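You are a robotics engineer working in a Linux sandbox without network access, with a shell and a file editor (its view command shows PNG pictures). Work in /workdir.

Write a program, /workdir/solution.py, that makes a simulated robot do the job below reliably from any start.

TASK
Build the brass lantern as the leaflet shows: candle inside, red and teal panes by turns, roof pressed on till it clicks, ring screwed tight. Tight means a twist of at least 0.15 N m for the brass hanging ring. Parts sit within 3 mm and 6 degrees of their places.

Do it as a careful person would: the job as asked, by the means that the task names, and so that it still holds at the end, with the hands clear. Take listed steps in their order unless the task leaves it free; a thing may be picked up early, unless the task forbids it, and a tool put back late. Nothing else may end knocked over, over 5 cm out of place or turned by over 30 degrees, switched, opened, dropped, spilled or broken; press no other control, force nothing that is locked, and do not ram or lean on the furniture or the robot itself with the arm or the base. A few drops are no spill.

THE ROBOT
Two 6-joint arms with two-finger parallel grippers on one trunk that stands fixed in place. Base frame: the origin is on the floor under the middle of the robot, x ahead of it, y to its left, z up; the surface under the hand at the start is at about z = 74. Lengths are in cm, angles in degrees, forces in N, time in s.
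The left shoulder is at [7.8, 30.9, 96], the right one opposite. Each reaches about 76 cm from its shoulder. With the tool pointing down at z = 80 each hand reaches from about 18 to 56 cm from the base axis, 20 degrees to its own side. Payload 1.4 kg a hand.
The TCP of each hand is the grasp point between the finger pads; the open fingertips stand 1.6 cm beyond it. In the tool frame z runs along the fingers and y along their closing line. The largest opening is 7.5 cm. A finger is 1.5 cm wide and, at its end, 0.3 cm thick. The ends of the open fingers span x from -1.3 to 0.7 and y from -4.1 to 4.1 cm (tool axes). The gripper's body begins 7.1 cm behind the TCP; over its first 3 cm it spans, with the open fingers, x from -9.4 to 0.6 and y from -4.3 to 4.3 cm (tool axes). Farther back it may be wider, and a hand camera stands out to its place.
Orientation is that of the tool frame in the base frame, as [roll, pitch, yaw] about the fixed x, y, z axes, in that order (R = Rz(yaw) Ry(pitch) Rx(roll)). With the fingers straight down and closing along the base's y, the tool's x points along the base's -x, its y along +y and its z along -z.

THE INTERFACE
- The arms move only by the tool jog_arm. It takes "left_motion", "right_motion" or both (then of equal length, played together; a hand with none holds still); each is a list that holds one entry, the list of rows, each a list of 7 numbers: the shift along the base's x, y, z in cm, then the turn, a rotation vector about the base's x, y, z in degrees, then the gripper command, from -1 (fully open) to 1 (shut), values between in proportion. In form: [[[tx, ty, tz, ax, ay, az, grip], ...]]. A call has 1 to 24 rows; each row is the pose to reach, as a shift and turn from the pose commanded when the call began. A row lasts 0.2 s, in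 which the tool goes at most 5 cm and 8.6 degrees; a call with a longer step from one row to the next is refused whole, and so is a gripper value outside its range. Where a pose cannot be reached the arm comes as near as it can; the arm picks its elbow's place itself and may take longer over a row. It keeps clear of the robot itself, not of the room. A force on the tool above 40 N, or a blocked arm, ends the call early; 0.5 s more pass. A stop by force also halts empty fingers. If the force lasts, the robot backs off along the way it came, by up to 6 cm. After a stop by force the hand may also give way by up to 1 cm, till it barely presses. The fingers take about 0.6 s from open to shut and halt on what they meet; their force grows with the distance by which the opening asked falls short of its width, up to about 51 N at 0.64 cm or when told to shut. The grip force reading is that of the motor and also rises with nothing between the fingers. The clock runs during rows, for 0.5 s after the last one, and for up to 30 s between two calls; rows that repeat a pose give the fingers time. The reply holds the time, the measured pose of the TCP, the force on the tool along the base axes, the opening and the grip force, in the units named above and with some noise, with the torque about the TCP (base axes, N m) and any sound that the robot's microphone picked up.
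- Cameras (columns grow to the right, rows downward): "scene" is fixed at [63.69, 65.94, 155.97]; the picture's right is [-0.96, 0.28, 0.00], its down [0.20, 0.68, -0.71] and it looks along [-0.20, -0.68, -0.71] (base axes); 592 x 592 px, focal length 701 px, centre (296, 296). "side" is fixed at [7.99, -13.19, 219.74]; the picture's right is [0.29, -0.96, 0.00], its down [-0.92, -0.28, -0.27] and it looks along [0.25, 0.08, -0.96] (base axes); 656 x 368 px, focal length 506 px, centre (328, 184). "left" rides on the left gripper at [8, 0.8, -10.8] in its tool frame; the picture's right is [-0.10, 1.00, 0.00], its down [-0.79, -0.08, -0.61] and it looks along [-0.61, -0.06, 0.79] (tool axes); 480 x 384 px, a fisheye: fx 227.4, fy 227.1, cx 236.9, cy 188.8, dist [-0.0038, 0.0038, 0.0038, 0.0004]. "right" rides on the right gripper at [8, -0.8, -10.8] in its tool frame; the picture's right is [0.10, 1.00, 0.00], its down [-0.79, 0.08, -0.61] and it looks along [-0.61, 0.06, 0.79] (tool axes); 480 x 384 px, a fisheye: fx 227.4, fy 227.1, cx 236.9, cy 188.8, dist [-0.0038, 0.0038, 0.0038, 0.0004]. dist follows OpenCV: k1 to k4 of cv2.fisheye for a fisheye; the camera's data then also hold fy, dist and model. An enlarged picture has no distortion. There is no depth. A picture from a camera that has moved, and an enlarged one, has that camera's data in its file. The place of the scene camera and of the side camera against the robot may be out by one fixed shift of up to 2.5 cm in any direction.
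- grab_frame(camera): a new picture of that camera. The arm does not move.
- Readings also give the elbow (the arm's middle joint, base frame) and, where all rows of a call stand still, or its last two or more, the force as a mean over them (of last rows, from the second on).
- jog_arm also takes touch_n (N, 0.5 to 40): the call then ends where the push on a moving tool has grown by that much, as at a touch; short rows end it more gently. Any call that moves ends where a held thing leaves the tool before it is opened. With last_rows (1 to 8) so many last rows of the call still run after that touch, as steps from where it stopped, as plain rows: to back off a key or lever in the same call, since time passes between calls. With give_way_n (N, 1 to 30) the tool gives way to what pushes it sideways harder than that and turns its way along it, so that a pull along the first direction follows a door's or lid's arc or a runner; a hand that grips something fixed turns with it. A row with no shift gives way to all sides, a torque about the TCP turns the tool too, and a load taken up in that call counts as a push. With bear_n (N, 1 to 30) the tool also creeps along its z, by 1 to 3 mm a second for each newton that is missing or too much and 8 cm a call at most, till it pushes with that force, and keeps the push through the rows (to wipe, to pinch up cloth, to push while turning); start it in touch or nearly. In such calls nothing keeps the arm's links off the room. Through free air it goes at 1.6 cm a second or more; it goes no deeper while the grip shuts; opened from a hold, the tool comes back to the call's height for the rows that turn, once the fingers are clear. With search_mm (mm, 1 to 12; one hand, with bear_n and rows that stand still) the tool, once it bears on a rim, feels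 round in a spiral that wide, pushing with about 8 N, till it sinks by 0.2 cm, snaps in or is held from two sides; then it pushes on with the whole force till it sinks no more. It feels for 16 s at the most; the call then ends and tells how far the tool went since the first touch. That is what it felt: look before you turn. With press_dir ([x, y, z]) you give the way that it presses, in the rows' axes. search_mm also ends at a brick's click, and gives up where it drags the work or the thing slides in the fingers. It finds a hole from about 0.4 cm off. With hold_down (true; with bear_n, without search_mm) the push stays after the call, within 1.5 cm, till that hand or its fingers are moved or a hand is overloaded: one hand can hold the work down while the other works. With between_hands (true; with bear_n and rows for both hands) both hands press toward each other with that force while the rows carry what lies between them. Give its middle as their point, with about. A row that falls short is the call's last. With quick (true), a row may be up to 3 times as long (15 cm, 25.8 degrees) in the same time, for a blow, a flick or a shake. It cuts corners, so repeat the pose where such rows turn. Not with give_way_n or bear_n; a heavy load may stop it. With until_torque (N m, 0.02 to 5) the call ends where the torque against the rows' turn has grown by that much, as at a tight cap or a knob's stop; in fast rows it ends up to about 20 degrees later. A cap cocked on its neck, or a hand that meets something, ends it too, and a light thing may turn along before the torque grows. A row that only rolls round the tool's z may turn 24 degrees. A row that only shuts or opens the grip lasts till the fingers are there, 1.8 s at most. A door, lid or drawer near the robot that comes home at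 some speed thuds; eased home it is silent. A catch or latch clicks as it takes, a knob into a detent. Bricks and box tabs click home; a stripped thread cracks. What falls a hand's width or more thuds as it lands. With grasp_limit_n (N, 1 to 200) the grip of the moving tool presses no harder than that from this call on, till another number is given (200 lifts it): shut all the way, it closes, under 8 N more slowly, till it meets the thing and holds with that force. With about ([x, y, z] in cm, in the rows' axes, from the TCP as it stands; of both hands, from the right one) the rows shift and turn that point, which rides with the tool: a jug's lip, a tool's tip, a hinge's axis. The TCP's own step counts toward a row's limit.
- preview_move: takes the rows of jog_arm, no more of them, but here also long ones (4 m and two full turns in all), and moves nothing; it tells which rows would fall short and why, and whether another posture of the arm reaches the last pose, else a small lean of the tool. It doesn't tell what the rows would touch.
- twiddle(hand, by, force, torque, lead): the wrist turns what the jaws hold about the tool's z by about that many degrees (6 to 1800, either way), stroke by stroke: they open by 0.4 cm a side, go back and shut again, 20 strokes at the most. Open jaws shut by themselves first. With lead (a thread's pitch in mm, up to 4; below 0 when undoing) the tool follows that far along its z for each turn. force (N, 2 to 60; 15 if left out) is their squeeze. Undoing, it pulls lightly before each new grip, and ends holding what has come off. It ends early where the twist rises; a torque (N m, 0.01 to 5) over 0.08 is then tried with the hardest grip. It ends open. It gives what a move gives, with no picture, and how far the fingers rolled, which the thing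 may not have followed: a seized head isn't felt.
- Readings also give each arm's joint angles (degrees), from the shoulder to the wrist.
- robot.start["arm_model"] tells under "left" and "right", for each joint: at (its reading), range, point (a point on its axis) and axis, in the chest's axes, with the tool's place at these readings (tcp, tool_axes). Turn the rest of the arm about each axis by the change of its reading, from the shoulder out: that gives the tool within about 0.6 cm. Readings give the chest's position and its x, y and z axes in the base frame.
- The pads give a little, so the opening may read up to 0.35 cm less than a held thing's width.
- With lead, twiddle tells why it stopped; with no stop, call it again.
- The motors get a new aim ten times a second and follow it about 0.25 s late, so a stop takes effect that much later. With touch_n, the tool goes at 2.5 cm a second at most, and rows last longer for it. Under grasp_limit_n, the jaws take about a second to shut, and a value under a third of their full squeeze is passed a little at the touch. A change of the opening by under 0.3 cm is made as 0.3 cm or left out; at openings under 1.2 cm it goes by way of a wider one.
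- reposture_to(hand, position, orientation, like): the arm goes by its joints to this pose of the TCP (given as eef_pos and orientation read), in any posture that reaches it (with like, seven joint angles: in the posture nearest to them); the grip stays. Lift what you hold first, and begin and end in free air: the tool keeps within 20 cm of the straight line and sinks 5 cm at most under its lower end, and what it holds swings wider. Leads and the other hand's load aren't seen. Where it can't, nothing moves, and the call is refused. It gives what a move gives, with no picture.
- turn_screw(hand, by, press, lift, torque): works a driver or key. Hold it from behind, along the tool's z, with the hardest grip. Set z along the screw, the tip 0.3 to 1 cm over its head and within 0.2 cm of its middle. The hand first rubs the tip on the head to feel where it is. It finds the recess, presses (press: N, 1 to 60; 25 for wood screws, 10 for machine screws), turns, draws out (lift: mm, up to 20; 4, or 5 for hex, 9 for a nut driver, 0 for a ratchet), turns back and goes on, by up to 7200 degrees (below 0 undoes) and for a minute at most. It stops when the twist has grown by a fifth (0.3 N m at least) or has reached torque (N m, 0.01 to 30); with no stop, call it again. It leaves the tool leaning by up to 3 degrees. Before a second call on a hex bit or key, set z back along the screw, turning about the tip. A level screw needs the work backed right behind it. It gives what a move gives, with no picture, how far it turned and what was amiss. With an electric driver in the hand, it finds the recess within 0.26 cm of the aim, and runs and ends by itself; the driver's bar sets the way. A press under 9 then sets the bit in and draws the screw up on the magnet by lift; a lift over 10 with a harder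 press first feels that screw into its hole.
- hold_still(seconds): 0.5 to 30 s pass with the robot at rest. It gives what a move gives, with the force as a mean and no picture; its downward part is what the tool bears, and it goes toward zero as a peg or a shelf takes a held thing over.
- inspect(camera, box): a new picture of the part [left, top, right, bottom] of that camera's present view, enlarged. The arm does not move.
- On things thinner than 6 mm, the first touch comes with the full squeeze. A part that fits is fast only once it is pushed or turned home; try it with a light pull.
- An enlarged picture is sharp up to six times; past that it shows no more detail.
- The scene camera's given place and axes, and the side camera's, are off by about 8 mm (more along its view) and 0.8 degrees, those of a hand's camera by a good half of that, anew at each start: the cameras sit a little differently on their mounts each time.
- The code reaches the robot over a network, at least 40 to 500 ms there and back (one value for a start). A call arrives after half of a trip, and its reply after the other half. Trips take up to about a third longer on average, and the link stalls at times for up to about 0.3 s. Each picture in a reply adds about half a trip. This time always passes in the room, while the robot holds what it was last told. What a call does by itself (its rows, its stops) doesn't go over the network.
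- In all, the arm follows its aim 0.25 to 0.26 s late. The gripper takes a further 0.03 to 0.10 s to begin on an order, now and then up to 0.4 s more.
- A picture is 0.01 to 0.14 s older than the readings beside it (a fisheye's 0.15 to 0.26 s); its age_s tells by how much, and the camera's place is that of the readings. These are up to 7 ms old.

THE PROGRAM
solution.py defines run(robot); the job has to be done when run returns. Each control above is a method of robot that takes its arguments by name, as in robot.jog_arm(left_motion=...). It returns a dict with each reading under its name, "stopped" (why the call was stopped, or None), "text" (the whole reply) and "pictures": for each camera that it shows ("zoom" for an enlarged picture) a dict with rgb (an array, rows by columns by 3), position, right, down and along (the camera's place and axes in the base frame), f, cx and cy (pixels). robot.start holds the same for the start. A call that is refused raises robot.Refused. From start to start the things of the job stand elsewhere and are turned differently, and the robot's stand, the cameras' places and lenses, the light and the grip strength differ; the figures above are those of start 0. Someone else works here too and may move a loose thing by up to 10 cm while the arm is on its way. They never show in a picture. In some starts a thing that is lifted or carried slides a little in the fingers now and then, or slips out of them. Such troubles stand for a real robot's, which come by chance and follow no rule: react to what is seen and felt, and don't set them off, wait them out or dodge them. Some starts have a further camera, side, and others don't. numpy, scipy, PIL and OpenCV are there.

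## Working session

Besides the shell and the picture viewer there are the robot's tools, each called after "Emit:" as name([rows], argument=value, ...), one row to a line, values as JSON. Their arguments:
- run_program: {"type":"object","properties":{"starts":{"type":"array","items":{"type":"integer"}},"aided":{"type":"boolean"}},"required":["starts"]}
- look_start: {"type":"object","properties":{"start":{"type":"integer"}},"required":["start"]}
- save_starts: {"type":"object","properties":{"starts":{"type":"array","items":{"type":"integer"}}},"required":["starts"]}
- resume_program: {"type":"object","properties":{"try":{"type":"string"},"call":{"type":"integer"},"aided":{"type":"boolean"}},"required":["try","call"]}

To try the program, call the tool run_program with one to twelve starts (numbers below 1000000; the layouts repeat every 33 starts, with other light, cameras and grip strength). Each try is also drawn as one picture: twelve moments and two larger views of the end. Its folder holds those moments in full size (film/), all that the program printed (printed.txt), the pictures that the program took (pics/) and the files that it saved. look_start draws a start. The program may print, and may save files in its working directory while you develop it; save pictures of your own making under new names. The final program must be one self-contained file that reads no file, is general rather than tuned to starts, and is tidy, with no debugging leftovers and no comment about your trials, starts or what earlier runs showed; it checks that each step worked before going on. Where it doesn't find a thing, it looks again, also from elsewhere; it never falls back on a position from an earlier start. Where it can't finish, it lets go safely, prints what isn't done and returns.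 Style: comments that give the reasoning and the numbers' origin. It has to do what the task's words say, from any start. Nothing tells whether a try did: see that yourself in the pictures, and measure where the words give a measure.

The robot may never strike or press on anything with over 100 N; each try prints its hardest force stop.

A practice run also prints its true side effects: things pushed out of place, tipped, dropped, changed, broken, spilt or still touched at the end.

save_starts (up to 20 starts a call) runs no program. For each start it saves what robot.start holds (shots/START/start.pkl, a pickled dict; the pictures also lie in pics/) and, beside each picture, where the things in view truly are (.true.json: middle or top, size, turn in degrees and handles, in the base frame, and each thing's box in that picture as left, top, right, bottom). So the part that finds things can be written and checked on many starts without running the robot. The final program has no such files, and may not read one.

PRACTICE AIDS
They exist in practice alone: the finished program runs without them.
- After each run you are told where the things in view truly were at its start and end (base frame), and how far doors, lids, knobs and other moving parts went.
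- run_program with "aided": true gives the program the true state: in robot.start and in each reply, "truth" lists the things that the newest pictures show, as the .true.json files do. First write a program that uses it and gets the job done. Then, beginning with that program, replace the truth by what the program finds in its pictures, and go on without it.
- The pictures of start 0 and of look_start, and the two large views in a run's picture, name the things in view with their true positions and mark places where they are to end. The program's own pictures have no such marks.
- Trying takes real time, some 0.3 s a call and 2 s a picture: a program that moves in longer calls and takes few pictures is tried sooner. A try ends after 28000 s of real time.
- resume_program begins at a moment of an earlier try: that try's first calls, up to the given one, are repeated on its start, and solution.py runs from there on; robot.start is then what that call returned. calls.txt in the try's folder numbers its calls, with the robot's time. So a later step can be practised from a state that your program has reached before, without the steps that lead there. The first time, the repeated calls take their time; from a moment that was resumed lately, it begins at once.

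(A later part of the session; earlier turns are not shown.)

```bash
cd /workdir && cat src/6_bench.py
```

```text
# ------------------------------------------------------------------------------------- looking and getting about

GOOD_FIT = 0.55  # a right fit finds 0.7 to 0.9 of its outline, a wrong one up to 0.4


class Bench:
    """The two arms, the cameras and what is known about the things on the table."""

    def __init__(self, robot):
        self.robot = robot
        self.pictures = robot.start["pictures"]
        self.survey = Survey({camera: (inv(read_pose(robot.start, camera)) if camera in SIDE else np.eye(4))
                              @ camera_pose(picture) for camera, picture in self.pictures.items()})
        self.arms = {hand: Arm(robot, hand, self.survey) for hand in SIDE}
        self.white = {camera: table_tint(np.zeros((0, 3))) for camera in self.pictures}
        # What stands in or on a thing, as (name, pose in that thing's frame).
        self.contents = {"frame": [], "rack": [(name, pose([x, y, 0.8])) for name, x in (("red pane", -5), ("teal pane", 5))
                                               for y in (-8, 0, 8)]}

    def other(self, arm):
        return self.arms["left" if arm.hand == "right" else "right"]

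    def place(self, name):
        return self.survey.place(name)

    def shape(self, name, without="ring"):
        """A thing with its contents. The ring is always left out, since its turn changes."""
        return sum((SHAPES[part].at(T) for part, T in self.contents.get(name, []) if part not in (without, "ring")),
                   SHAPES[name])

    # ---- getting about

    def obstacles(self, without=()):
        """Upright cylinders (x, y, radius, top) round all known things."""
        cylinders = [(0, 0, 1000, TABLE)]
        for name in set(self.survey.current) - set(without):
            for part, T in [(name, np.eye(4))] + self.contents.get(name, []):
                for x, y, radius, top in BULK[part]:
                    p = apply(self.place(name) @ T, [x, y, top])
                    cylinders.append((p[0], p[1], radius, p[2]))
        return np.array(cylinders)

    def hands_apart(self, arm, poses):
        """The least gap between the hands, beyond the 4 cm or so on which the robot insists."""
        own, other = balls_at(arm.balls(), poses), balls_at(self.other(arm).balls(), [self.other(arm).tool()])
        return (norm(own[:, None, :3] - other[:, :3], axis=2) - own[:, 3:] - other[:, 3]).min() - 4

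    def clearance(self, arm, poses, alone=False):
        """The least gap between the hand at any of poses and the things, the table or the other hand."""
        gap = least_gap(balls_at(arm.balls(), poses), self.obstacles())
        return gap if alone else min(gap, self.hands_apart(arm, poses))

    def grip_clearance(self, T, opening, name):
        """The gap between a hand at T and all things but the one it reaches for."""
        return least_gap(balls_at(hand_balls(opening), [T]), self.obstacles([name])[1:])

    def travel(self, arm, T):
        """Through free air to T, by way of raised and drawn-back poses where the direct way comes too close."""
        def detours(A):
            back = rot([0, 0, arm.heading_to(A)])[:, 0]
            poses = [pose([0, 0, z] - r * back) @ A for r in (0, 7, 15) for z in (0, 5, 11, 18, 26) if r or z]
            return [[]] + [[arm.joints(V)] for V in poses if arm.room(V) > 0.6]

        def length(way):
            return np.abs(np.diff([arm.q, *way], axis=0)[:, :4]).max(1).sum()

        if arm.room(T) < 0:
            raise Trouble("a place is out of the %s arm's reach" % arm.hand)
        wanted = min(3.0, self.clearance(arm, [arm.tool(), T]) - 0.15)
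        ways = sorted((a + b + [arm.joints(T)] for a, b in itertools.product(detours(arm.tool()), detours(T))), key=length)
        gaps, previews = {}, 0
        for needed, (i, way) in itertools.product((wanted, min(1.2, wanted - 0.5), min(0.3, wanted - 1)), enumerate(ways)):
            path = [q for a, b in zip([arm.q, *way], way) for q in np.linspace(a, b, int(np.abs(b - a).max() / 3) + 2)]
            if i not in gaps:
                gaps[i] = self.clearance(arm, [self.survey.tool(arm.hand, q) for q in path])
            if gaps[i] >= needed and previews < 12:
                if not arm.objection(path):
                    return arm.sweep(way, 3.0 if arm.load else 4.0)
                gaps[i], previews = -np.inf, previews + 1
        raise Trouble("the %s arm has no clear way" % arm.hand)

    def park(self, arm, turn=0):
        """Drawn back and high, where the hand's camera overlooks its side of the table."""
        heading = SIDE[arm.hand] * turn
        T = tool_at(shoulder(arm.hand) + rot([0, 0, heading]) @ [25.5, 0, 9], heading, 22)
        if norm(offset(T, arm.tool())) > 3:
            self.travel(arm, T)

    # ---- looking

    def wide(self, camera):
        """A whole picture; the table in it sets the camera's white balance."""
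        picture = self.robot.grab_frame(camera=camera)["pictures"][camera]
        view = View(camera, picture, self.white[camera])
        table = lattice(np.arange(36, 66), np.arange(-45, 45), [TABLE])
        pixels = view.pixels(apply(inv(self.survey.camera_of(view)), table))
        x, y = pixels[view.shows(pixels)].astype(int).T
        self.white[camera] = table_tint(cv2.blur(view.rgb, (3, 3))[y, x])
        return View(camera, picture, self.white[camera])

    def zoom(self, camera, points, margin):
        """An enlarged picture of points (base frame) and margin (cm) round them, or None if they are out of view."""
        C = self.survey.camera(camera, self.arms[camera].q if camera in SIDE else None)
        seen = apply(inv(C), points)[:, None] + margin * lattice([-1, 1], [-1, 1], [0])
        box = zoom_box(self.pictures[camera], seen.reshape(-1, 3))
        if box is None:
            return None
        return View(camera, self.robot.inspect(camera=camera, box=box)["pictures"]["zoom"], self.white[camera])

    def mask(self, view, subject):
        """Tells the view what may hide the subject: hands, what they hold and the larger things."""
        shapes = [self.shape(name, subject).at(self.place(name)) for name in self.survey.current
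                  if name not in (subject, "bead", "ring")]
        for arm in self.arms.values():
            T = self.survey.tool(arm.hand, self.survey.joints_in(view)) if arm.hand == view.camera else arm.tool()
            shapes.append((fingers_shape(arm.opening - 0.1) + PALM).at(T))
            if arm.load and arm.load.name != subject:
                shapes.append(SHAPES[arm.load.name].at(T @ arm.load.T))
        view.blockers = apply(inv(self.survey.camera_of(view)), np.concatenate([s.triangles for s in shapes]))

    def sight(self, camera, name, guess, lost=False):
        """Looks for a thing at about guess and, if it stands there, records it. Says whether it did."""
        shape = self.shape(name)
        rough = self.survey.count(camera) < (3 if camera in SIDE else 1)
        reach = (2.5 if lost else 1.0) + 1.0 * rough + 2.0 * (lost and name == "rack")
        view = self.zoom(camera, apply(guess, shape.corners()), reach)
        if view is None:
            return False
        self.mask(view, name)
        C = self.survey.camera_of(view)
        lean, sink = (4, 1.5) if rough else (0.5, 0.2)
        spread = [1.5, 1.5, sink, lean, lean, 10 if PERIOD[name] else 0.1]
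        turns = np.arange(0, 360 if len(self.contents.get(name, [])) > 1 else PERIOD[name] or 1, 10) if lost else [0]
        fit = view.fit(shape, [inv(C) @ guess @ spin(a) for a in turns], spread, reach)
        T = C @ fit.T
        if fit.visible < (0.55 if lost else 0.3):
            return False
        if fit.quality < GOOD_FIT or lean_of(T) > 3 * lean + 1.5 or abs(T[2, 3] - TABLE) > 3 * sink + 0.4:
            return False
        if lost or (not rough and (np.abs(offset(guess, T)[[0, 1, 5]]) > [0.25, 0.25, 1.5]).any()):
            self.survey.put(name, T)
        self.survey.add(view, name, fit)
        return True

    def confirm_place(self, name, arm):
        """Checks, first with that arm's camera, that a thing is still where it was."""
        was = self.place(name)
        cameras = sorted(self.pictures, key=lambda camera: (camera != arm.hand, camera not in SIDE))
        if not any(self.sight(camera, name, was) for camera in cameras) or norm(offset(was, self.place(name))[:3]) > 1.5:
            raise Trouble("the %s isn't where it was" % name)

    def locate(self, view, name, guess, spread, reach, turns=(0,)):
        """Fits a thing that may be reach (cm) from guess; spread is as for refine. None if it isn't there."""
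        self.mask(view, name)
        T = inv(self.survey.camera_of(view)) @ guess
        spread = np.array(spread) * [1, 1, 1, 1, 1, 1 if PERIOD[name] else 0.02]
        fit = view.fit(self.shape(name), [T @ spin(a) for a in turns], spread, reach)
        fit.info = fit.info + np.diag(1 / np.square(spread))
        dbg('   locate', view.camera, name, fit.quality, fit.visible, offset(T, fit.T))
        return fit if fit.quality > GOOD_FIT else None

    def spot(self, camera, name, guess, spread, reach, turns=(0,)):
        """Where a camera sees a part that should be near guess, in any pose, or None."""
        view = self.zoom(camera, apply(guess, SHAPES[name].corners()), reach)
        fit = view and self.locate(view, name, guess, spread, reach, turns)
        return fit and self.survey.camera_of(view) @ fit.T

    def find(self, name, views=None):
        """Searches the whole table: with every camera, then again with the free hands turned to other sides."""
        self.survey.current.pop(name, None)
        for turn in (None, 0, 25, -25, 45):
            if turn is not None:
                views = None
                for arm in self.arms.values():
                    self.park(arm, turn)
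            views = views or [self.wide(camera) for camera in self.pictures]
            for view in views:
                self.mask(view, name)
            spots = [(score, view.camera, xy) for view in views
                     for score, xy in likely_places(view, self.survey.camera_of(view), name)]
            taken = self.obstacles()[1:]
            spots = [s for s in spots if (norm(taken[:, :2] - s[2], axis=1) > taken[:, 2] - 0.5).all()]
            # A spot on which several cameras agree is no picture in the leaflet and nothing on the floor.
            spots.sort(key=lambda s, every=tuple(spots): -s[0] - sum(o[0] for o in every if norm(o[2] - s[2]) < 4))
            for _, camera, xy in spots[:8]:
                if self.sight(camera, name, standing(*xy), lost=True):
                    return
        raise Trouble("the %s is nowhere to be seen standing on the table" % name)

    def vantage(self, arm, target, distance, turn=0, tilt=25):
        """A clear pose from which the hand's camera sees target just beyond the fingertips, near the one asked."""
        options = []
        for more_turn, more_tilt, farther in itertools.product((0, -15, 15, -35, 35), (0, -10, 10, 20), (0, 5, 10, 18)):
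            T = tool_at([0, 0, 0], bearing(target - shoulder(arm.hand)) + turn + more_turn, tilt + more_tilt)
            sight_line = rot([22, 0, 0])[:, 2] * (distance + farther)
            T[:3, 3] = target - apply(T @ self.survey.mount(arm.hand), sight_line)
            options.append((abs(more_turn) / 15 + abs(more_tilt) / 10 + farther / 5, T))
        for _, T in sorted(options, key=lambda option: option[0]):
            if arm.room(T) > 1.5 and self.clearance(arm, [T]) > 4:
                return T
        return None

    def visit(self, arm, name, distance=26, turn=0, tilt=25):
        """Goes to look at a thing from near by, and searches for it if it isn't there any more."""
        for _ in range(3):
            T = self.vantage(arm, apply(self.place(name), [0, 0, self.shape(name).corners()[:, 2].max() / 2]),
                             distance, turn, tilt)
            if T is not None:
                self.travel(arm, T)
            if self.sight(arm.hand, name, self.place(name)):
                return
            self.find(name)
            turn += 20
        raise Trouble("the %s can't be made out from near by" % name)

    def sight_fingers(self, arm):
        """Ties the hand's camera to its fingers."""
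        shape = fingers_shape(arm.opening)
        view = self.zoom(arm.hand, apply(arm.tool(), lattice([0], [-4, 0, 4], [-3, 1.5])), 0.8)
        fit = view.refine(shape, inv(self.survey.mount(arm.hand)), [0.5] * 3 + [0.4] * 3, (16, 12, 8, 5, 3, 2, 1, 1))
        if fit.quality > GOOD_FIT:
            self.survey.add(view, None, fit)

    def take_stock(self):
        """Finds the kit, and calibrates each arm by looking at the frame from five quite different postures."""
        for arm in self.arms.values():
            self.park(arm)
        views = [self.wide(camera) for camera in self.pictures]
        self.find("frame", views)
        for camera in self.pictures:
            self.sight(camera, "frame", self.place("frame"))
        for name in ("roof", "rack", "candle"):
            self.find(name, views)
        for arm in self.arms.values():
            arm.open_to(5.5)
            self.sight_fingers(arm)
            arm.open_to(7.5)
            for distance, turn, tilt in ((36, 0, 25), (30, -45, 12), (29, 0, 0), (30, 45, 12), (30, 20, 36)):
                self.visit(arm, "frame", distance, turn * SIDE[arm.hand], tilt)
            self.park(arm)
        views = [self.wide(camera) for camera in self.pictures]
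        for name in ("bead", "ring"):
            self.find(name, views)
        feet = [apply(self.place(name), SHAPES[name].corners())[:, :2] for name in self.survey.current]
        self.table = ConvexHull(np.concatenate(feet)).equations  # between the things there is table for sure
```

```bash
cd /workdir && cat src/5_arm.py src/4_world.py
```

```text
# ------------------------------------------------------------------------------------------------------ motion

STIFFNESS = np.array([80.0, 80, 80, 10, 10, 10])  # N m per radian, from the joints' lag under a known push


class Stopped(Trouble):
    """The robot ended a move early: it met something, or what it held left the fingers."""


def read_pose(reply, hand):
    return pose(reply[hand + "_eef_pos"],
                Rotation.from_euler("xyz", reply[hand + "_orientation"], degrees=True).as_matrix())


def hand_balls(opening):
    """Spheres (x, y, z, radius) in the tool's frame round camera, its bracket, wrist, fingers and palm."""
    y = opening / 2
    balls = [(8, 0, -10.8, 2.4), (3.5, 0, -12, 1.3), (-4.4, 0, -12, 3.6), (-4.4, 0, -19, 5.5)]
    for s in (-1, 1):
        balls += [(0, s * (y + 0.1), 0.8, 0.8), (-1.1, s * (y + 0.3), -1.5, 1.5), (-1, s * (y + 1.2), -4.5, 1.7),
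                  (-4.5, s * (y + 1.2), -4.8, 1.7), (-1.2, s * 4, -7.8, 2), (-7.6, s * 4, -7.8, 2)]
    return np.array(balls, float)


def balls_at(balls, poses):
    return np.concatenate([np.c_[apply(T, balls[:, :3]), balls[:, 3]] for T in poses])


def least_gap(balls, cylinders):
    aside = norm(balls[:, None, :2] - cylinders[:, :2], axis=2) - cylinders[:, 2]
    above = balls[:, None, 2] - cylinders[:, 3]
    return (np.where((aside > 0) & (above > 0), np.hypot(aside, above), np.maximum(aside, above)) - balls[:, 3:]).min()


class Arm:
    """One arm. Public poses are true ones; the survey converts them to what the motors must read."""

    def __init__(self, robot, hand, survey):
        self.robot, self.hand, self.survey = robot, hand, survey
        self.command = read_pose(robot.start, hand)
        self.grip = -1.0
        self.load = None  # what the fingers hold: its name, and its pose in the tool's frame
        self.heard = ""
        self.note(robot.start)

    def note(self, reply):
        self.q = inverse(self.hand, read_pose(reply, self.hand))[0]
        self.opening = reply[self.hand + "_opening"]
        self.force = np.array(reply[self.hand + "_force"])
        self.torque = np.array(reply[self.hand + "_ft_torque"])
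        self.heard += reply["text"]

    def tool(self):
        return self.survey.tool(self.hand, self.q)

    def joints(self, T):
        return self.survey.joints(self.hand, T)[0]

    def room(self, *poses):
        return min(self.survey.joints(self.hand, T)[1] for T in poses)

    def lag(self):
        """How far each joint trails its command: friction, load and whatever the tool presses on."""
        return inverse(self.hand, self.command)[0] - self.q

    def yields(self, force, q=None):
        """How far the joints must be commanded ahead for the tool to press with force (N)."""
        q = self.q if q is None else q
        shifts = np.array([(forward(self.hand, q + d) - forward(self.hand, q))[:3, 3] for d in 0.01 * np.eye(6)])
        return np.degrees(np.degrees(shifts) @ force / STIFFNESS)  # cm per hundredth of a degree are m per degree

    def heading_to(self, T):
        return bearing(T[:3, 3] - shoulder(self.hand))

    def row(self, T):
        turn = rotvec(T[:3, :3] @ self.command[:3, :3].T)
        return [*map(float, T[:3, 3] - self.command[:3, 3]), *map(float, turn), self.grip]

    def objection(self, path):
        """Why the robot wouldn't follow a list of joint angles, or None."""
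        rows = [self.row(forward(self.hand, q)) for q in path[::-(len(path) // 24 + 1)][::-1]]
        text = self.robot.preview_move(**{self.hand + "_motion": [rows]})["text"]
        return text if "fall short" in text else None

    def play(self, path, **options):
        """Commands a list of joint angles, a row each; steps over the 5 cm and 8.6 degrees of a row are split."""
        poses, last = [], self.command
        for q in path:
            step = offset(last, forward(self.hand, np.clip(q, JOINT_MIN, JOINT_MAX)))
            parts = int(max(norm(step[:3]) / 4.8, norm(step[3:]) / 8.0)) + 1
            poses += [nudge(last, step * k / parts) for k in range(1, parts + 1)]
            last = poses[-1]
        while poses:
            rows = []
            for row in map(self.row, poses[:24]):
                if rows and norm(np.subtract(row, rows[-1])[3:6]) > 8.5:
                    break
                rows.append(row)
            reply = self.robot.jog_arm(**{self.hand + "_motion": [rows]}, **options)
            self.note(reply)
            if reply["stopped"] or "out of reach" in reply["text"]:
                self.command = read_pose(reply, self.hand)
                raise Stopped(reply["stopped"] or "the %s arm fell short" % self.hand)
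            self.command, poses = poses[len(rows) - 1], poses[len(rows):]

    def sweep(self, waypoints, speed):
        """Through joint-space waypoints with an eased start and end, at up to speed (cm a row)."""
        points = np.array([self.q + self.lag(), *waypoints])
        steps = [offset(forward(self.hand, a), forward(self.hand, b)) for a, b in zip(points, points[1:])]
        marks = np.cumsum([0] + [max(norm(d[:3]), norm(d[3:]) / 1.9, 0.01) for d in steps])
        eased = (1 - np.cos(np.linspace(0, np.pi, int(marks[-1] / speed * np.pi / 2) + 3)[1:])) / 2
        self.play([[np.interp(t * marks[-1], marks, joint) for joint in points.T] for t in [*eased, 1, 1]])

    def follow(self, poses, lead=0.0, **options):
        """Through poses, a row each, with the joints commanded ahead by lead."""
        self.play([self.joints(T) + lead for T in poses], **options)

    def glide(self, T, speed=1.0, lead=None, rows=1):
        """In a straight line to T at speed (cm a row). The joints' present lag is kept, or fades into lead."""
        start, lag = self.tool(), self.lag()
        step, lead = offset(start, T), lag if lead is None else lead
        rows += int(max(norm(step[:3]), norm(step[3:]) / 4) / speed)
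        shares = [k / rows for k in range(1, rows + 1)] + [1]
        self.play([self.joints(nudge(start, step * s)) + (1 - s) * lag + s * lead for s in shares])

    def settle(self, T, within, point=(0, 0, 0), tries=5):
        """Adds what the soft joints fall short by until point (tool frame) is where pose T would have it."""
        for _ in range(tries):
            miss = (apply(T, point) - apply(self.tool(), point)) * [1, 1, 0.6]  # height matters less
            if norm(miss) < within and norm(offset(T, self.tool())[3:]) < 0.8:
                return
            lead = self.lag() - 0.2 * (self.joints(T) - self.q)
            self.follow([T, T], np.clip(lead, -4, 4))

    def descend(self, T, within):
        """Slowly down to T with open fingers, without pressing on if they land on something."""
        self.glide(up(0.15) @ T, 0.7)
        if norm(offset(T, self.tool())[:3]) > 1.1:
            raise Stopped("the %s hand met something" % self.hand)
        self.settle(T, within)

    def twist(self, axis, angle, push, **options):
        """Turns the tool about the z of pose axis, while it pushes down with push (N)."""
        G = inv(axis) @ self.tool()
        axis, G = pose(axis[:3, 3]), pose(R=axis[:3, :3]) @ G
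        path = [self.joints(axis @ spin(a) @ G) for a in [*np.linspace(0, angle, int(abs(angle) / 4.2) + 2), angle]]
        self.play([q + self.yields([0, 0, -push], q) for q in path], **options)

    def open_to(self, width):
        grip = float(np.clip(1 - 2 * width / 7.5, -1, 1))
        if abs(grip - self.grip) > 0.1:
            self.grip = grip
            self.play([self.q + self.lag()])

    def shut(self, force):
        self.grip = 1.0
        with suppress(Stopped):  # a part that shifts as the pads meet it can pass for lost; the opening will tell
            self.play([self.q + self.lag()] * 3, grasp_limit_n=force)

    def holds(self, widths):
        """The pads give, so the opening reads a little less than the width."""
        return any(-0.45 < self.opening - width < 0.25 for width in widths)

    def let_go(self, by):
        """Eases any push first, so that the hand doesn't spring aside as the fingers open."""
        self.load = None
        with suppress(Stopped):
            self.glide(self.tool(), lead=0.0)
        self.open_to(self.opening + by)

    def balls(self):
        """Spheres (x, y, z, radius) in the tool's frame that enclose the hand and its load."""
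        if not self.load:
            return hand_balls(self.opening)
        corners = apply(self.load.T, SHAPES[self.load.name].corners())
        hull = corners[ConvexHull(corners).vertices]
        return np.r_[hand_balls(self.opening), [(*p, 0.3) for p in hull[::len(hull) // 40 + 1]]]


# ------------------------------------------------------------------------------------------------- calibration

# How far things may be off, one standard deviation each. A hand: its six joints' zeros, its camera's mount
# (shift, turn) and its shoulder's place. A fixed camera: shift and turn. After the robot's description.
HAND_DOUBT = [1.2, 0.8, 0.8, 4, 2, 2] + [0.45, 0.45, 0.7, 0.4, 0.4, 0.4] + [1.6, 0.6, 0.6]
FIXED_DOUBT = [1.5, 1.5, 2, 0.8, 0.8, 0.8]
SCATTER = np.diag(np.square([0.05] * 3 + [0.1] * 3))  # what play in the joints leaves of a calibrated camera's pose


def droop(q):
    """How far the links bend under their own weight beyond what the motors read (measured with the hand cameras)."""
    upper, fore, hand = np.sin(np.radians(np.cumsum(q[1:4]) - [0, FOREARM_CRANK, 0]))
    return np.array([0, 0.32 * upper + 0.19 * fore + 0.07 * hand, 0.19 * fore + 0.07 * hand, 0.46 * hand,
                     0.16 * np.cos(np.radians(q[4])), 0])


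def covariance(fit, is_round=False):
    """Of a fitted pose, as a nudge; a round thing's facets say nothing about its turn."""
    return inv(fit.info + 1e-3 * np.eye(6)) + np.diag([0, 0, 0, 0, 0, 1e6 * is_round])


class Survey:
    """Least squares over all sightings for the errors of arms and cameras and the places of things on the table."""

    def __init__(self, mounts):
        self.mounts = mounts  # nominal camera poses: in the tool's frame for the hands, else in the base frame
        self.doubt = {camera: np.array(HAND_DOUBT if camera in SIDE else FIXED_DOUBT) for camera in mounts}
        self.prior = {camera: 0 * doubt for camera, doubt in self.doubt.items()}
        self.value = dict(self.prior)
        self.current, self.sightings = {}, []

    def tool(self, hand, q, errors=None):
        """Where the tool truly is when the joints read q."""
        errors = self.value[hand] if errors is None else errors
        return pose(errors[12:]) @ forward(hand, q + errors[:6] + droop(q))

    def joints(self, hand, T):
        """The readings that truly put the tool at T, and the room left: cm of stretch, or a cm per 5 degrees."""
        errors = self.value[hand]
        true, stretch = inverse(hand, pose(-errors[12:]) @ T)
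        q = true - errors[:6]
        q = q - droop(q - droop(q))
        # The robot keeps a hand's camera ahead of its trunk, or above it and off the shoulder (found by previews).
        eye = apply(forward(hand, q), self.mounts[hand][:3, 3])
        body = max(2 * (eye[0] - 19.7), min(eye[2] - 92, norm((eye - shoulder(hand))[:2]) - 10.5))
        return q, min(stretch, body, np.minimum(q - JOINT_MIN, JOINT_MAX - q).min() / 5)

    def mount(self, hand, errors=None):
        return nudge(self.mounts[hand], (self.value[hand] if errors is None else errors)[6:12])

    def camera(self, camera, q, errors=None):
        if camera in SIDE:
            return self.tool(camera, q, errors) @ self.mount(camera, errors)
        return nudge(self.mounts[camera], self.value[camera] if errors is None else errors)

    def joints_in(self, view):
        return inverse(view.camera, view.read_pose @ inv(self.mounts[view.camera]))[0] if view.camera in SIDE else None

    def camera_of(self, view):
        return self.camera(view.camera, self.joints_in(view))

    def place(self, name):
        return standing(*self.value[self.current[name]])

    def put(self, name, T):
        """The thing may have moved: its earlier sightings now only serve the calibration."""
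        key = self.current[name] = (name, len(self.value))
        self.prior[key] = self.value[key] = np.array([T[0, 3], T[1, 3], yaw_of(T)])
        self.doubt[key] = np.array([5.0, 5, 20])

    def add(self, view, name, fit):
        """Takes in a sighting of a thing, or with no name of the camera's own fingers."""
        lever = carried(fit.T)
        spread = covariance(fit, PERIOD.get(name) == 0) + lever @ SCATTER @ lever.T
        self.sightings.append(SimpleNamespace(camera=view.camera, q=self.joints_in(view), key=self.current.get(name),
                                              T=fit.T, scale=inv(np.linalg.cholesky(spread)), J=None))
        for _ in range(3):
            self.improve()

    def miss(self, s, values):
        errors = values[:len(self.doubt[s.camera])]
        if s.key is None:
            return s.scale @ offset(s.T, inv(self.mount(s.camera, errors)))
        return s.scale @ offset(s.T, inv(self.camera(s.camera, s.q, errors)) @ standing(*values[-3:]))

    def improve(self):
        """One Gauss-Newton step. Once the errors are roughly known, sightings that disagree count for less."""
        stops = np.cumsum([len(v) for v in self.value.values()])
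        index = {key: np.arange(stop - len(v), stop) for (key, v), stop in zip(self.value.items(), stops)}
        x, prior, doubt = (np.concatenate([d[key] for key in index]) for d in (self.value, self.prior, self.doubt))
        A, b = np.diag(doubt ** -2.0), (prior - x) / doubt ** 2
        for s in self.sightings:
            i = np.r_[index[s.camera], index.get(s.key, [])].astype(int)
            miss = self.miss(s, x[i])
            settled = self.count(s.camera) > 6
            if s.J is None or not settled:
                s.J = np.array([self.miss(s, x[i] + d) - miss for d in 1e-3 * np.eye(len(i))]).T * 1e3
            weight = min(1.0, 5 / (norm(miss) + 1e-9)) if settled else 1.0
            A[np.ix_(i, i)] += weight * s.J.T @ s.J
            b[i] -= weight * s.J.T @ miss
        x = x + np.linalg.solve(A, b)
        self.value = {key: x[i] for key, i in index.items()}

    def count(self, camera):
        return sum(s.camera == camera and s.key is not None for s in self.sightings)
```

```bash
cd /workdir && cat src/1_geometry.py src/2_shapes.py dev/debug.py
```

```text
"""Builds the brass lantern: candle, red panes, teal panes, roof, bead, hanging ring.

The fits are about a millimetre wide, while the arms' readings are off by degrees. So each part is located by
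laying a model of its edges over enlarged pictures, the same sightings calibrate arms and cameras, and a held part
is brought to its seat by what a picture of both shows. Lengths are in cm, angles in degrees, poses 4x4 matrices.
"""
import itertools
from contextlib import suppress
from types import SimpleNamespace

import cv2
import numpy as np
from numpy.linalg import inv, norm
from scipy.spatial import ConvexHull
from scipy.spatial.transform import Rotation

TABLE = 74.0  # height of the table, from the robot's description; calibration takes up what it is off by


class Trouble(Exception):
    """A step can't be done."""


# ---------------------------------------------------------------------------------------------------- geometry

def rot(vector):
    return cv2.Rodrigues(np.radians(np.asarray(vector, float)))[0]


def rotvec(R):
    return np.degrees(Rotation.from_matrix(R).as_rotvec())


def pose(p=(0, 0, 0), R=np.eye(3)):
    T = np.eye(4)
    T[:3, :3], T[:3, 3] = R, p
    return T


def spin(angle):
    return pose(R=rot([0, 0, angle]))


def up(height):
    return pose([0, 0, height])


def standing(x, y, yaw=0.0):
    return pose([x, y, TABLE]) @ spin(yaw)


def apply(T, points):
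    return np.asarray(points, float) @ T[:3, :3].T + T[:3, 3]


def nudge(T, d):
    """T shifted by d[:3] and turned by d[3:], in its own axes."""
    return T @ pose(d[:3], rot(d[3:]))


def offset(A, B):
    """The nudge that takes A to B."""
    D = inv(A) @ B
    return np.r_[D[:3, 3], rotvec(D[:3, :3])]


def carried(T):
    """The matrix that turns a small nudge of a frame into the nudge of what is fixed at T in that frame."""
    R = T[:3, :3].T
    return np.block([[R, R @ np.radians(np.cross(np.eye(3), T[:3, 3]).T)], [np.zeros((3, 3)), R]])


def unit(v):
    return v / (norm(v, axis=-1, keepdims=True) + 1e-12)


def bearing(v):
    return np.degrees(np.arctan2(v[1], v[0]))


def yaw_of(T):
    return bearing(T[:3, 0])


def lean_of(T):
    return np.degrees(np.arccos(np.clip(T[2, 2], -1, 1)))


def wrap(angle, period=360):
    return (angle + period / 2) % period - period / 2


def ramp(x, zero, one):
    return np.clip((x - zero) / (one - zero), 0, 1)


# -------------------------------------------------------------------------------------------------- kinematics
# Link lengths and joint ranges are those of robot.start["arm_model"], without its fixed third joint.

SIDE = {"left": -1, "right": 1}
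UPPER_ARM, FOREARM, FOREARM_CRANK = 26.4, np.hypot(24.5, 6.0), np.degrees(np.arctan2(6.0, 24.5))
JOINT_MIN = np.array([-148.0, -88, 2, -88, 2, -118])
JOINT_MAX = np.array([173.0, 118, 165, 88, 178, 118])
LEVEL_TOOL = np.array([[0, 0, 1.0], [0, 1, 0], [-1, 0, 0]])


def shoulder(hand):
    return np.array([6.0, -30.0 * SIDE[hand], 96.0])


def forward(hand, q):
    s = SIDE[hand]
    R = rot([0, 0, s * q[0]])
    p = shoulder(hand) + R @ [2, 0, 0]
    for turn, link in (([0, q[1], 0], [0, 0, UPPER_ARM]), ([0, q[2] - 90, 0], [24.5, 0, 6]),
                       ([0, q[3], 0], [7.4, 0, 0]), ([0, 0, s * (90 - q[4])], [16.63, 0, 0]),
                       ([s * q[5], 0, 0], [0, 0, -4.4])):
        R = R @ rot(turn)
        p = p + R @ link
    return pose(p, R @ LEVEL_TOOL)


def inverse(hand, T):
    """The joint angles for tool pose T with the elbow up, and how much farther the arm could stretch."""
    s = SIDE[hand]
    wrist = apply(T, [-4.4, 0, -16.63]) - shoulder(hand)
    R = rot([0, 0, -bearing(wrist)]) @ T[:3, :3] @ LEVEL_TOOL.T
    pitch, swing, roll = np.arctan2(-R[2, 0], R[0, 0]), np.arcsin(np.clip(R[1, 0], -1, 1)), np.arctan2(-R[1, 2], R[1, 1])
    out, high = norm(wrist[:2]) - 2 - 7.4 * np.cos(pitch), wrist[2] + 7.4 * np.sin(pitch)
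    span = np.hypot(out, high)
    bend = np.arccos(np.clip((span ** 2 - UPPER_ARM ** 2 - FOREARM ** 2) / (2 * UPPER_ARM * FOREARM), -1, 1))
    lift = np.arctan2(out, high) - np.arctan2(FOREARM * np.sin(bend), UPPER_ARM + FOREARM * np.cos(bend))
    lift, bend, pitch, swing, roll = np.degrees([lift, bend, pitch, swing, roll])
    elbow = bend + FOREARM_CRANK
    return (np.array([s * bearing(wrist), lift, elbow, pitch - lift - elbow + 90, 90 - s * swing, s * roll]),
            UPPER_ARM + FOREARM - span)


def tool_at(p, heading, tilt):
    """The tool at p with its closing line level and its fingers raised by tilt from straight down, toward heading."""
    return pose(p, rot([0, 0, heading]) @ rot([0, 90 - tilt, 0]) @ LEVEL_TOOL)


# ------------------------------------------------------------------------------------------------------ shapes
# Sizes were measured on enlarged pictures of the kit. Each part's origin is the middle of its foot.

BRASS, RED, TEAL, WAX, WOOD, BLACK, GLOSSY_RED = range(7)


class Shape:
    """Edges, each with the normals of its two faces and its paint, and the triangles that can hide things."""

    def __init__(self, ends, normals, paint, triangles):
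        self.ends, self.normals, self.paint, self.triangles = ends, normals, paint, triangles

    def __add__(self, other):
        return Shape(*map(np.concatenate, zip(vars(self).values(), vars(other).values())))

    def at(self, T):
        return Shape(apply(T, self.ends), self.normals @ T[:3, :3].T, self.paint, apply(T, self.triangles))

    def corners(self):
        return self.ends.reshape(-1, 3)


def loft(rings, paint, caps=True, convex=True):
    """The skin over a stack of counter-clockwise rings of points."""
    n, k = np.shape(rings)[:2]
    V = np.reshape(rings, (-1, 3)).astype(float)
    faces = [[i * k + j, i * k + (j + 1) % k, (i + 1) * k + (j + 1) % k, (i + 1) * k + j]
             for i in range(n - 1) for j in range(k)]
    lids = [list(range(k))[::-1], list(range((n - 1) * k, n * k))] if caps else []
    sides = {}
    for face in faces + lids:
        normal = unit(np.cross(V[face], np.roll(V[face], -1, 0)).sum(0))
        for a, b in zip(face, face[1:] + face[:1]):
            sides.setdefault((min(a, b), max(a, b)), []).append(normal)
    sides = {edge: normals for edge, normals in sides.items() if len(normals) == 2}
    triangles = [[f[0], a, b] for f in faces + (lids if convex else []) for a, b in zip(f[1:], f[2:])]
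    return Shape(V[np.array(list(sides))], np.array(list(sides.values())), np.full(len(sides), paint), V[triangles])


def lathe(profile, corners, paint, caps=True):
    """A round or many-sided body from (radius, height) pairs."""
    a = np.arange(corners) * 2 * np.pi / corners
    return loft([np.c_[r * np.cos(a), r * np.sin(a), np.full(corners, z)] for r, z in profile], paint, caps)


def block(low, high, paint):
    (x0, y0, z0), (x1, y1, z1) = low, high
    return loft([[(x0, y0, z), (x1, y0, z), (x1, y1, z), (x0, y1, z)] for z in (z0, z1)], paint)


FLOOR, POST_TOP = 1.8, 11.3  # heights in the frame
PANE_RADIUS = 5.8  # from the frame's axis to the middle of a groove
PANE_WIDTH, PANE_HEIGHT = 5.4, 9.3
NECK_TOP, STUD_TOP = 7.6, 10.7  # heights on the roof
BEAD_HEIGHT = 2.4
EYE_HEIGHT = 3.2  # middle of the hanging ring's loop


def frame_shape():
    def section(groove, z):
        half = [(0.51, -2.25), (groove, -2.25), (groove, -2.78), (-groove, -2.78), (-groove, -2.25), (-0.51, -2.25)]
        half = apply(spin(30), [(PANE_RADIUS + x, y, z) for x, y in half])
        outer, inner = (PANE_RADIUS + np.array([0.51, -0.51])) / np.cos(np.pi / 6)
        return [(outer, 0, z), *half, (inner, 0, z), *(half[::-1] * [1, -1, 1])]

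    post = loft([section(0.205, FLOOR), section(0.205, 11.0), section(0.345, POST_TOP)], BRASS, convex=False)
    base = lathe([(8.31, 0), (8.31, 0.5), (7.62, FLOOR)], 6, BRASS)
    cup = lathe([(2.76, FLOOR), (2.76, 2.7), (2.51, 2.7), (2.25, FLOOR)], 24, BRASS, caps=False)
    return sum((post.at(spin(60 * k)) for k in range(6)), base + cup)


def bead_shape():
    a = np.linspace(-1, 1, 7) * np.arcsin(1.2 / 1.61)
    belly = zip(1.675 * np.cos(a), 1.2 + 1.61 * np.sin(a))
    bore = [(0.56, BEAD_HEIGHT), (0.44, 2.28), (0.44, 0.12), (0.56, 0)]
    return lathe([*bore[2:], *belly, *bore[:3]], 24, GLOSSY_RED, caps=False)


def ring_shape():
    a = np.radians(np.arange(12) * 30)
    wire = np.c_[1.5 + 0.345 * np.cos(a), 0.345 * np.sin(a), 0 * a]
    loop = loft([wire @ rot([0, 90 - 30 * k, 0]).T + [0, 0, EYE_HEIGHT] for k in range(13)], BRASS, caps=False)
    return lathe([(1.1, 0), (1.1, 1.2), (0.7, 1.6)], 24, BRASS) + loop


def rack_shape():
    rails = (block((row + x, -12, 0.8), (row + x + 0.76, 12, 2.2), WOOD) for row in (-5, 5) for x in (-1, 0.24))
    return sum(rails, block((-7.5, -12, 0), (7.5, 12, 0.8), WOOD))


def fingers_shape(opening):
    """In the tool's frame. Per level: near and far edge along x, inner and outer face along y, and z."""
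    levels = ((0.64, -6.14, 0.29, 2.2, -4.8), (0.7, -2.9, 0.04, 0.71, -1.2), (0.62, -0.67, -0.02, 0.25, 1.37))
    rings = np.array([[(far, inner, z), (near, inner, z), (0.5, outer, z), (far, outer, z)]
                      for near, far, inner, outer, z in levels]) + [0, opening / 2, 0]
    return loft(rings, BLACK, caps=False) + loft(rings[:, ::-1] * [1, -1, 1], BLACK, caps=False)


PALM = block((-9.4, -6.2, -12), (0.7, 6.2, -4.8), BLACK)
SHAPES = {
    "frame": frame_shape(),
    "candle": (lathe([(2.21, 0), (2.21, 6.3), (2.0, 6.5)], 24, WAX)
               + lathe([(0.37, 6.5), (0.5, 7.0), (0.09, 8.5)], 14, WOOD)),
    "roof": (lathe([(7.85, 0), (7.85, 1.2), (5.77, 1.26), (5.77, 2.8), (4.61, 4.09), (3.0, 5.0), (1.5, 5.5),
                    (1.5, NECK_TOP)], 6, BRASS)
             + lathe([(0.395, NECK_TOP), (0.395, 10.53), (0.29, STUD_TOP)], 16, BRASS)),
    "bead": bead_shape(),
    "ring": ring_shape(),
    "rack": rack_shape(),
    "red pane": block((-0.15, -PANE_WIDTH / 2, 0), (0.15, PANE_WIDTH / 2, PANE_HEIGHT), RED),
    "teal pane": block((-0.15, -PANE_WIDTH / 2, 0), (0.15, PANE_WIDTH / 2, PANE_HEIGHT), TEAL),
}
# The turn about its axis after which a thing looks the same; 0 for round things.
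PERIOD = {"frame": 60, "roof": 60, "candle": 0, "bead": 0, "ring": 180, "rack": 360, "red pane": 180, "teal pane": 180}
# Upright cylinders (x, y, radius, top) that enclose a thing, for keeping the hands clear of it.
BULK = {"frame": [(0, 0, 8.3, FLOOR), (0, 0, 7.3, POST_TOP)], "candle": [(0, 0, 2.2, 6.5), (0, 0, 0.5, 8.6)],
        "roof": [(0, 0, 7.85, 1.3), (0, 0, 5.8, 3.4), (0, 0, 4, 5.2), (0, 0, 1.5, NECK_TOP), (0, 0, 0.4, STUD_TOP)],
        "bead": [(0, 0, 1.7, BEAD_HEIGHT)], "ring": [(0, 0, 1.9, 5.1)],
        "rack": [(x, y, 5, 2.2) for x in (-4, 4) for y in (-8, 0, 8)],
        "red pane": [(0, y, 1, PANE_HEIGHT) for y in (-1.8, 0, 1.8)]}
BULK["teal pane"] = BULK["red pane"]



# ======== development harness ========
import time as _time, pickle as _pickle, traceback as _tb, os as _os
np.set_printoptions(precision=2,suppress=True,linewidth=200)
_log=open('log.txt','w'); _os.makedirs('fit',exist_ok=True); _os.makedirs('dump',exist_ok=True)
class _R:
    n=0; t=0; truth={}
    def __init__(s,r): s.r=r; s.start=r.start; s.Refused=r.Refused; s.rec=[]; _R.me=s; s.tr(r.start)
    def tr(s,o):
        if o.get('truth'): _R.last=o['truth']
        for t in o.get('truth') or []: _R.truth[t['name']]=t
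    def __getattr__(s,k):
        def f(**kw):
            _snap(); _R.n+=1
            o=getattr(s.r,k)(**kw); _R.t=o.get('time_s',_R.t); s.tr(o)
            s.rec.append((k,kw,{**o,'pictures':{c:{a:b for a,b in p.items() if a!='rgb'} for c,p in o['pictures'].items()}}))
            extra=[l for l in o['text'].split('\n') if k in('jog_arm','hold_still','twiddle','preview_move') and not l.startswith(('every row','left_','right_','time_s','chest','stops so far','left joints allow','right joints allow'))]
            if extra: dbg('!!',k,extra)
            return o
        return f
def dbg(*a): print('[%d %.0fs]'%(_R.n,_R.t),*[round(float(x),2) if isinstance(x,(float,np.floating)) else x for x in a],file=_log,flush=True)
_vi=View.__init__
def _vinit(s,*a): _vi(s,*a); s.n=_R.n; s.best={}; s.args=a
View.__init__=_vinit
def _draw(s,shape,f):
    key=len(shape.ends)
    if True:
        s.best[key]=(f.quality,s.outline(shape,f.T,5,True))
        im=cv2.resize(s.rgb,None,fx=1.5,fy=1.5,interpolation=cv2.INTER_CUBIC)
        for q,o in s.best.values():
            for u,out in zip(o.pixels,o.outer): cv2.circle(im,tuple(np.rint(((u+.5)*1.5-.5)*16).astype(int).tolist()),14,(0,255,0) if out else (0,200,255),-1,cv2.LINE_AA,4)
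        if s.camera in SIDE: im=np.ascontiguousarray(im[::-1,::-1])
        cv2.putText(im,'%d %s '%(s.n,s.camera)+' '.join('%.2f'%q for q,o in s.best.values()),(5,28),0,1,(255,255,0),2)
        cv2.imwrite('fit/%04d.jpg'%s.n,im[...,::-1],[1,80])
    return f
_fit=View.fit
def _vfit(s,shape,guesses,spread,reach):
    f=_fit(s,shape,guesses,spread,reach); _draw(s,shape,f)
    _pickle.dump((s.args,s.blockers.astype('f4'),vars(shape),guesses,spread,reach,vars(f)),open('dump/%04d_%d.pkl'%(s.n,len(shape.ends)),'wb'))
    return f
View.fit=_vfit
_TN={'frame':'brass lantern frame','roof':'brass lantern roof','candle':'short battery candle','bead':'red glass bead','ring':'brass hanging ring','rack':'pane rack'}
_add=Survey.add
def _sadd(s,view,name,fit):
    _add(s,view,name,fit); g=s.sightings[-1]
    m=norm(s.miss(g,np.r_[s.value[g.camera],s.value.get(g.key,[])]))
    t=_R.truth.get(_TN.get(name)); e=''
    if t: v=s.value[g.key]; e=np.r_[v[:2]-t['centre'][:2],wrap(v[2]-t['yaw']-90*(name=='rack'),PERIOD[name] or 1e-3)]
    dbg('  seen',view.camera,name,'q',fit.quality,'miss',m,s.value.get(g.key,''),e)
Survey.add=_sadd
def _trace(cls,name):
    f=getattr(cls,name)
    def g(s,*a,**k):
        d=[getattr(x,'hand',x) for x in a if isinstance(x,(str,int,float,Arm))]
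        if name!='sight': dbg('>',name,*d)
        try: r=f(s,*a,**k)
        except Trouble as e: dbg('TROUBLE in',name,e); raise
        if r is False: dbg('  FALSE',name,*d)
        return r
    setattr(cls,name,g)
for _n in ('sight','find'): _trace(Bench,_n)
for _n in globals().get('TRACE',()):
    if hasattr(Job,_n): _trace(Job,_n)
_JOB=[]
_ji=Job.__init__
def _jinit(s,robot):
    _ji(s,robot); _JOB.append(s)
Job.__init__=_jinit
_os.makedirs('snap',exist_ok=True)
def _snap():
    if not _JOB: return
    j=_JOB[0]; cut=lambda o,*k:{a:b for a,b in vars(o).items() if a not in k}
    pics={c:{**p,'rgb':np.broadcast_to(np.uint8(0),p['rgb'].shape[:2]+(0,)).copy()} for c,p in j.pictures.items()}
    _pickle.dump(({**cut(j,'robot','survey','arms'),'pictures':pics},vars(j.survey),{h:cut(a,'robot','survey') for h,a in j.arms.items()}),open('snap/%d.pkl'%_R.n,'wb'))
def restore(robot,blob):
    import base64,zlib
    J,S,A=_pickle.loads(zlib.decompress(base64.b64decode(blob)))
    j=Job.__new__(Job); vars(j).update(J); j.robot=robot; j.survey=Survey.__new__(Survey); vars(j.survey).update(S); j.arms={}
    for h in A:
        a=j.arms[h]=Arm.__new__(Arm); vars(a).update(A[h]); a.robot=robot; a.survey=j.survey
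    _JOB.append(j); return j
_run=run
def run(robot):
    r=_R(robot); t=_time.time(); c=_time.process_time()
    try: _run(r)
    except Exception: dbg(_tb.format_exc()); print(_tb.format_exc()[-120:])
    dbg('real',_time.time()-t,'cpu',_time.process_time()-c)
    _pickle.dump((robot.start,r.rec),open('rec.pkl','wb'))
```

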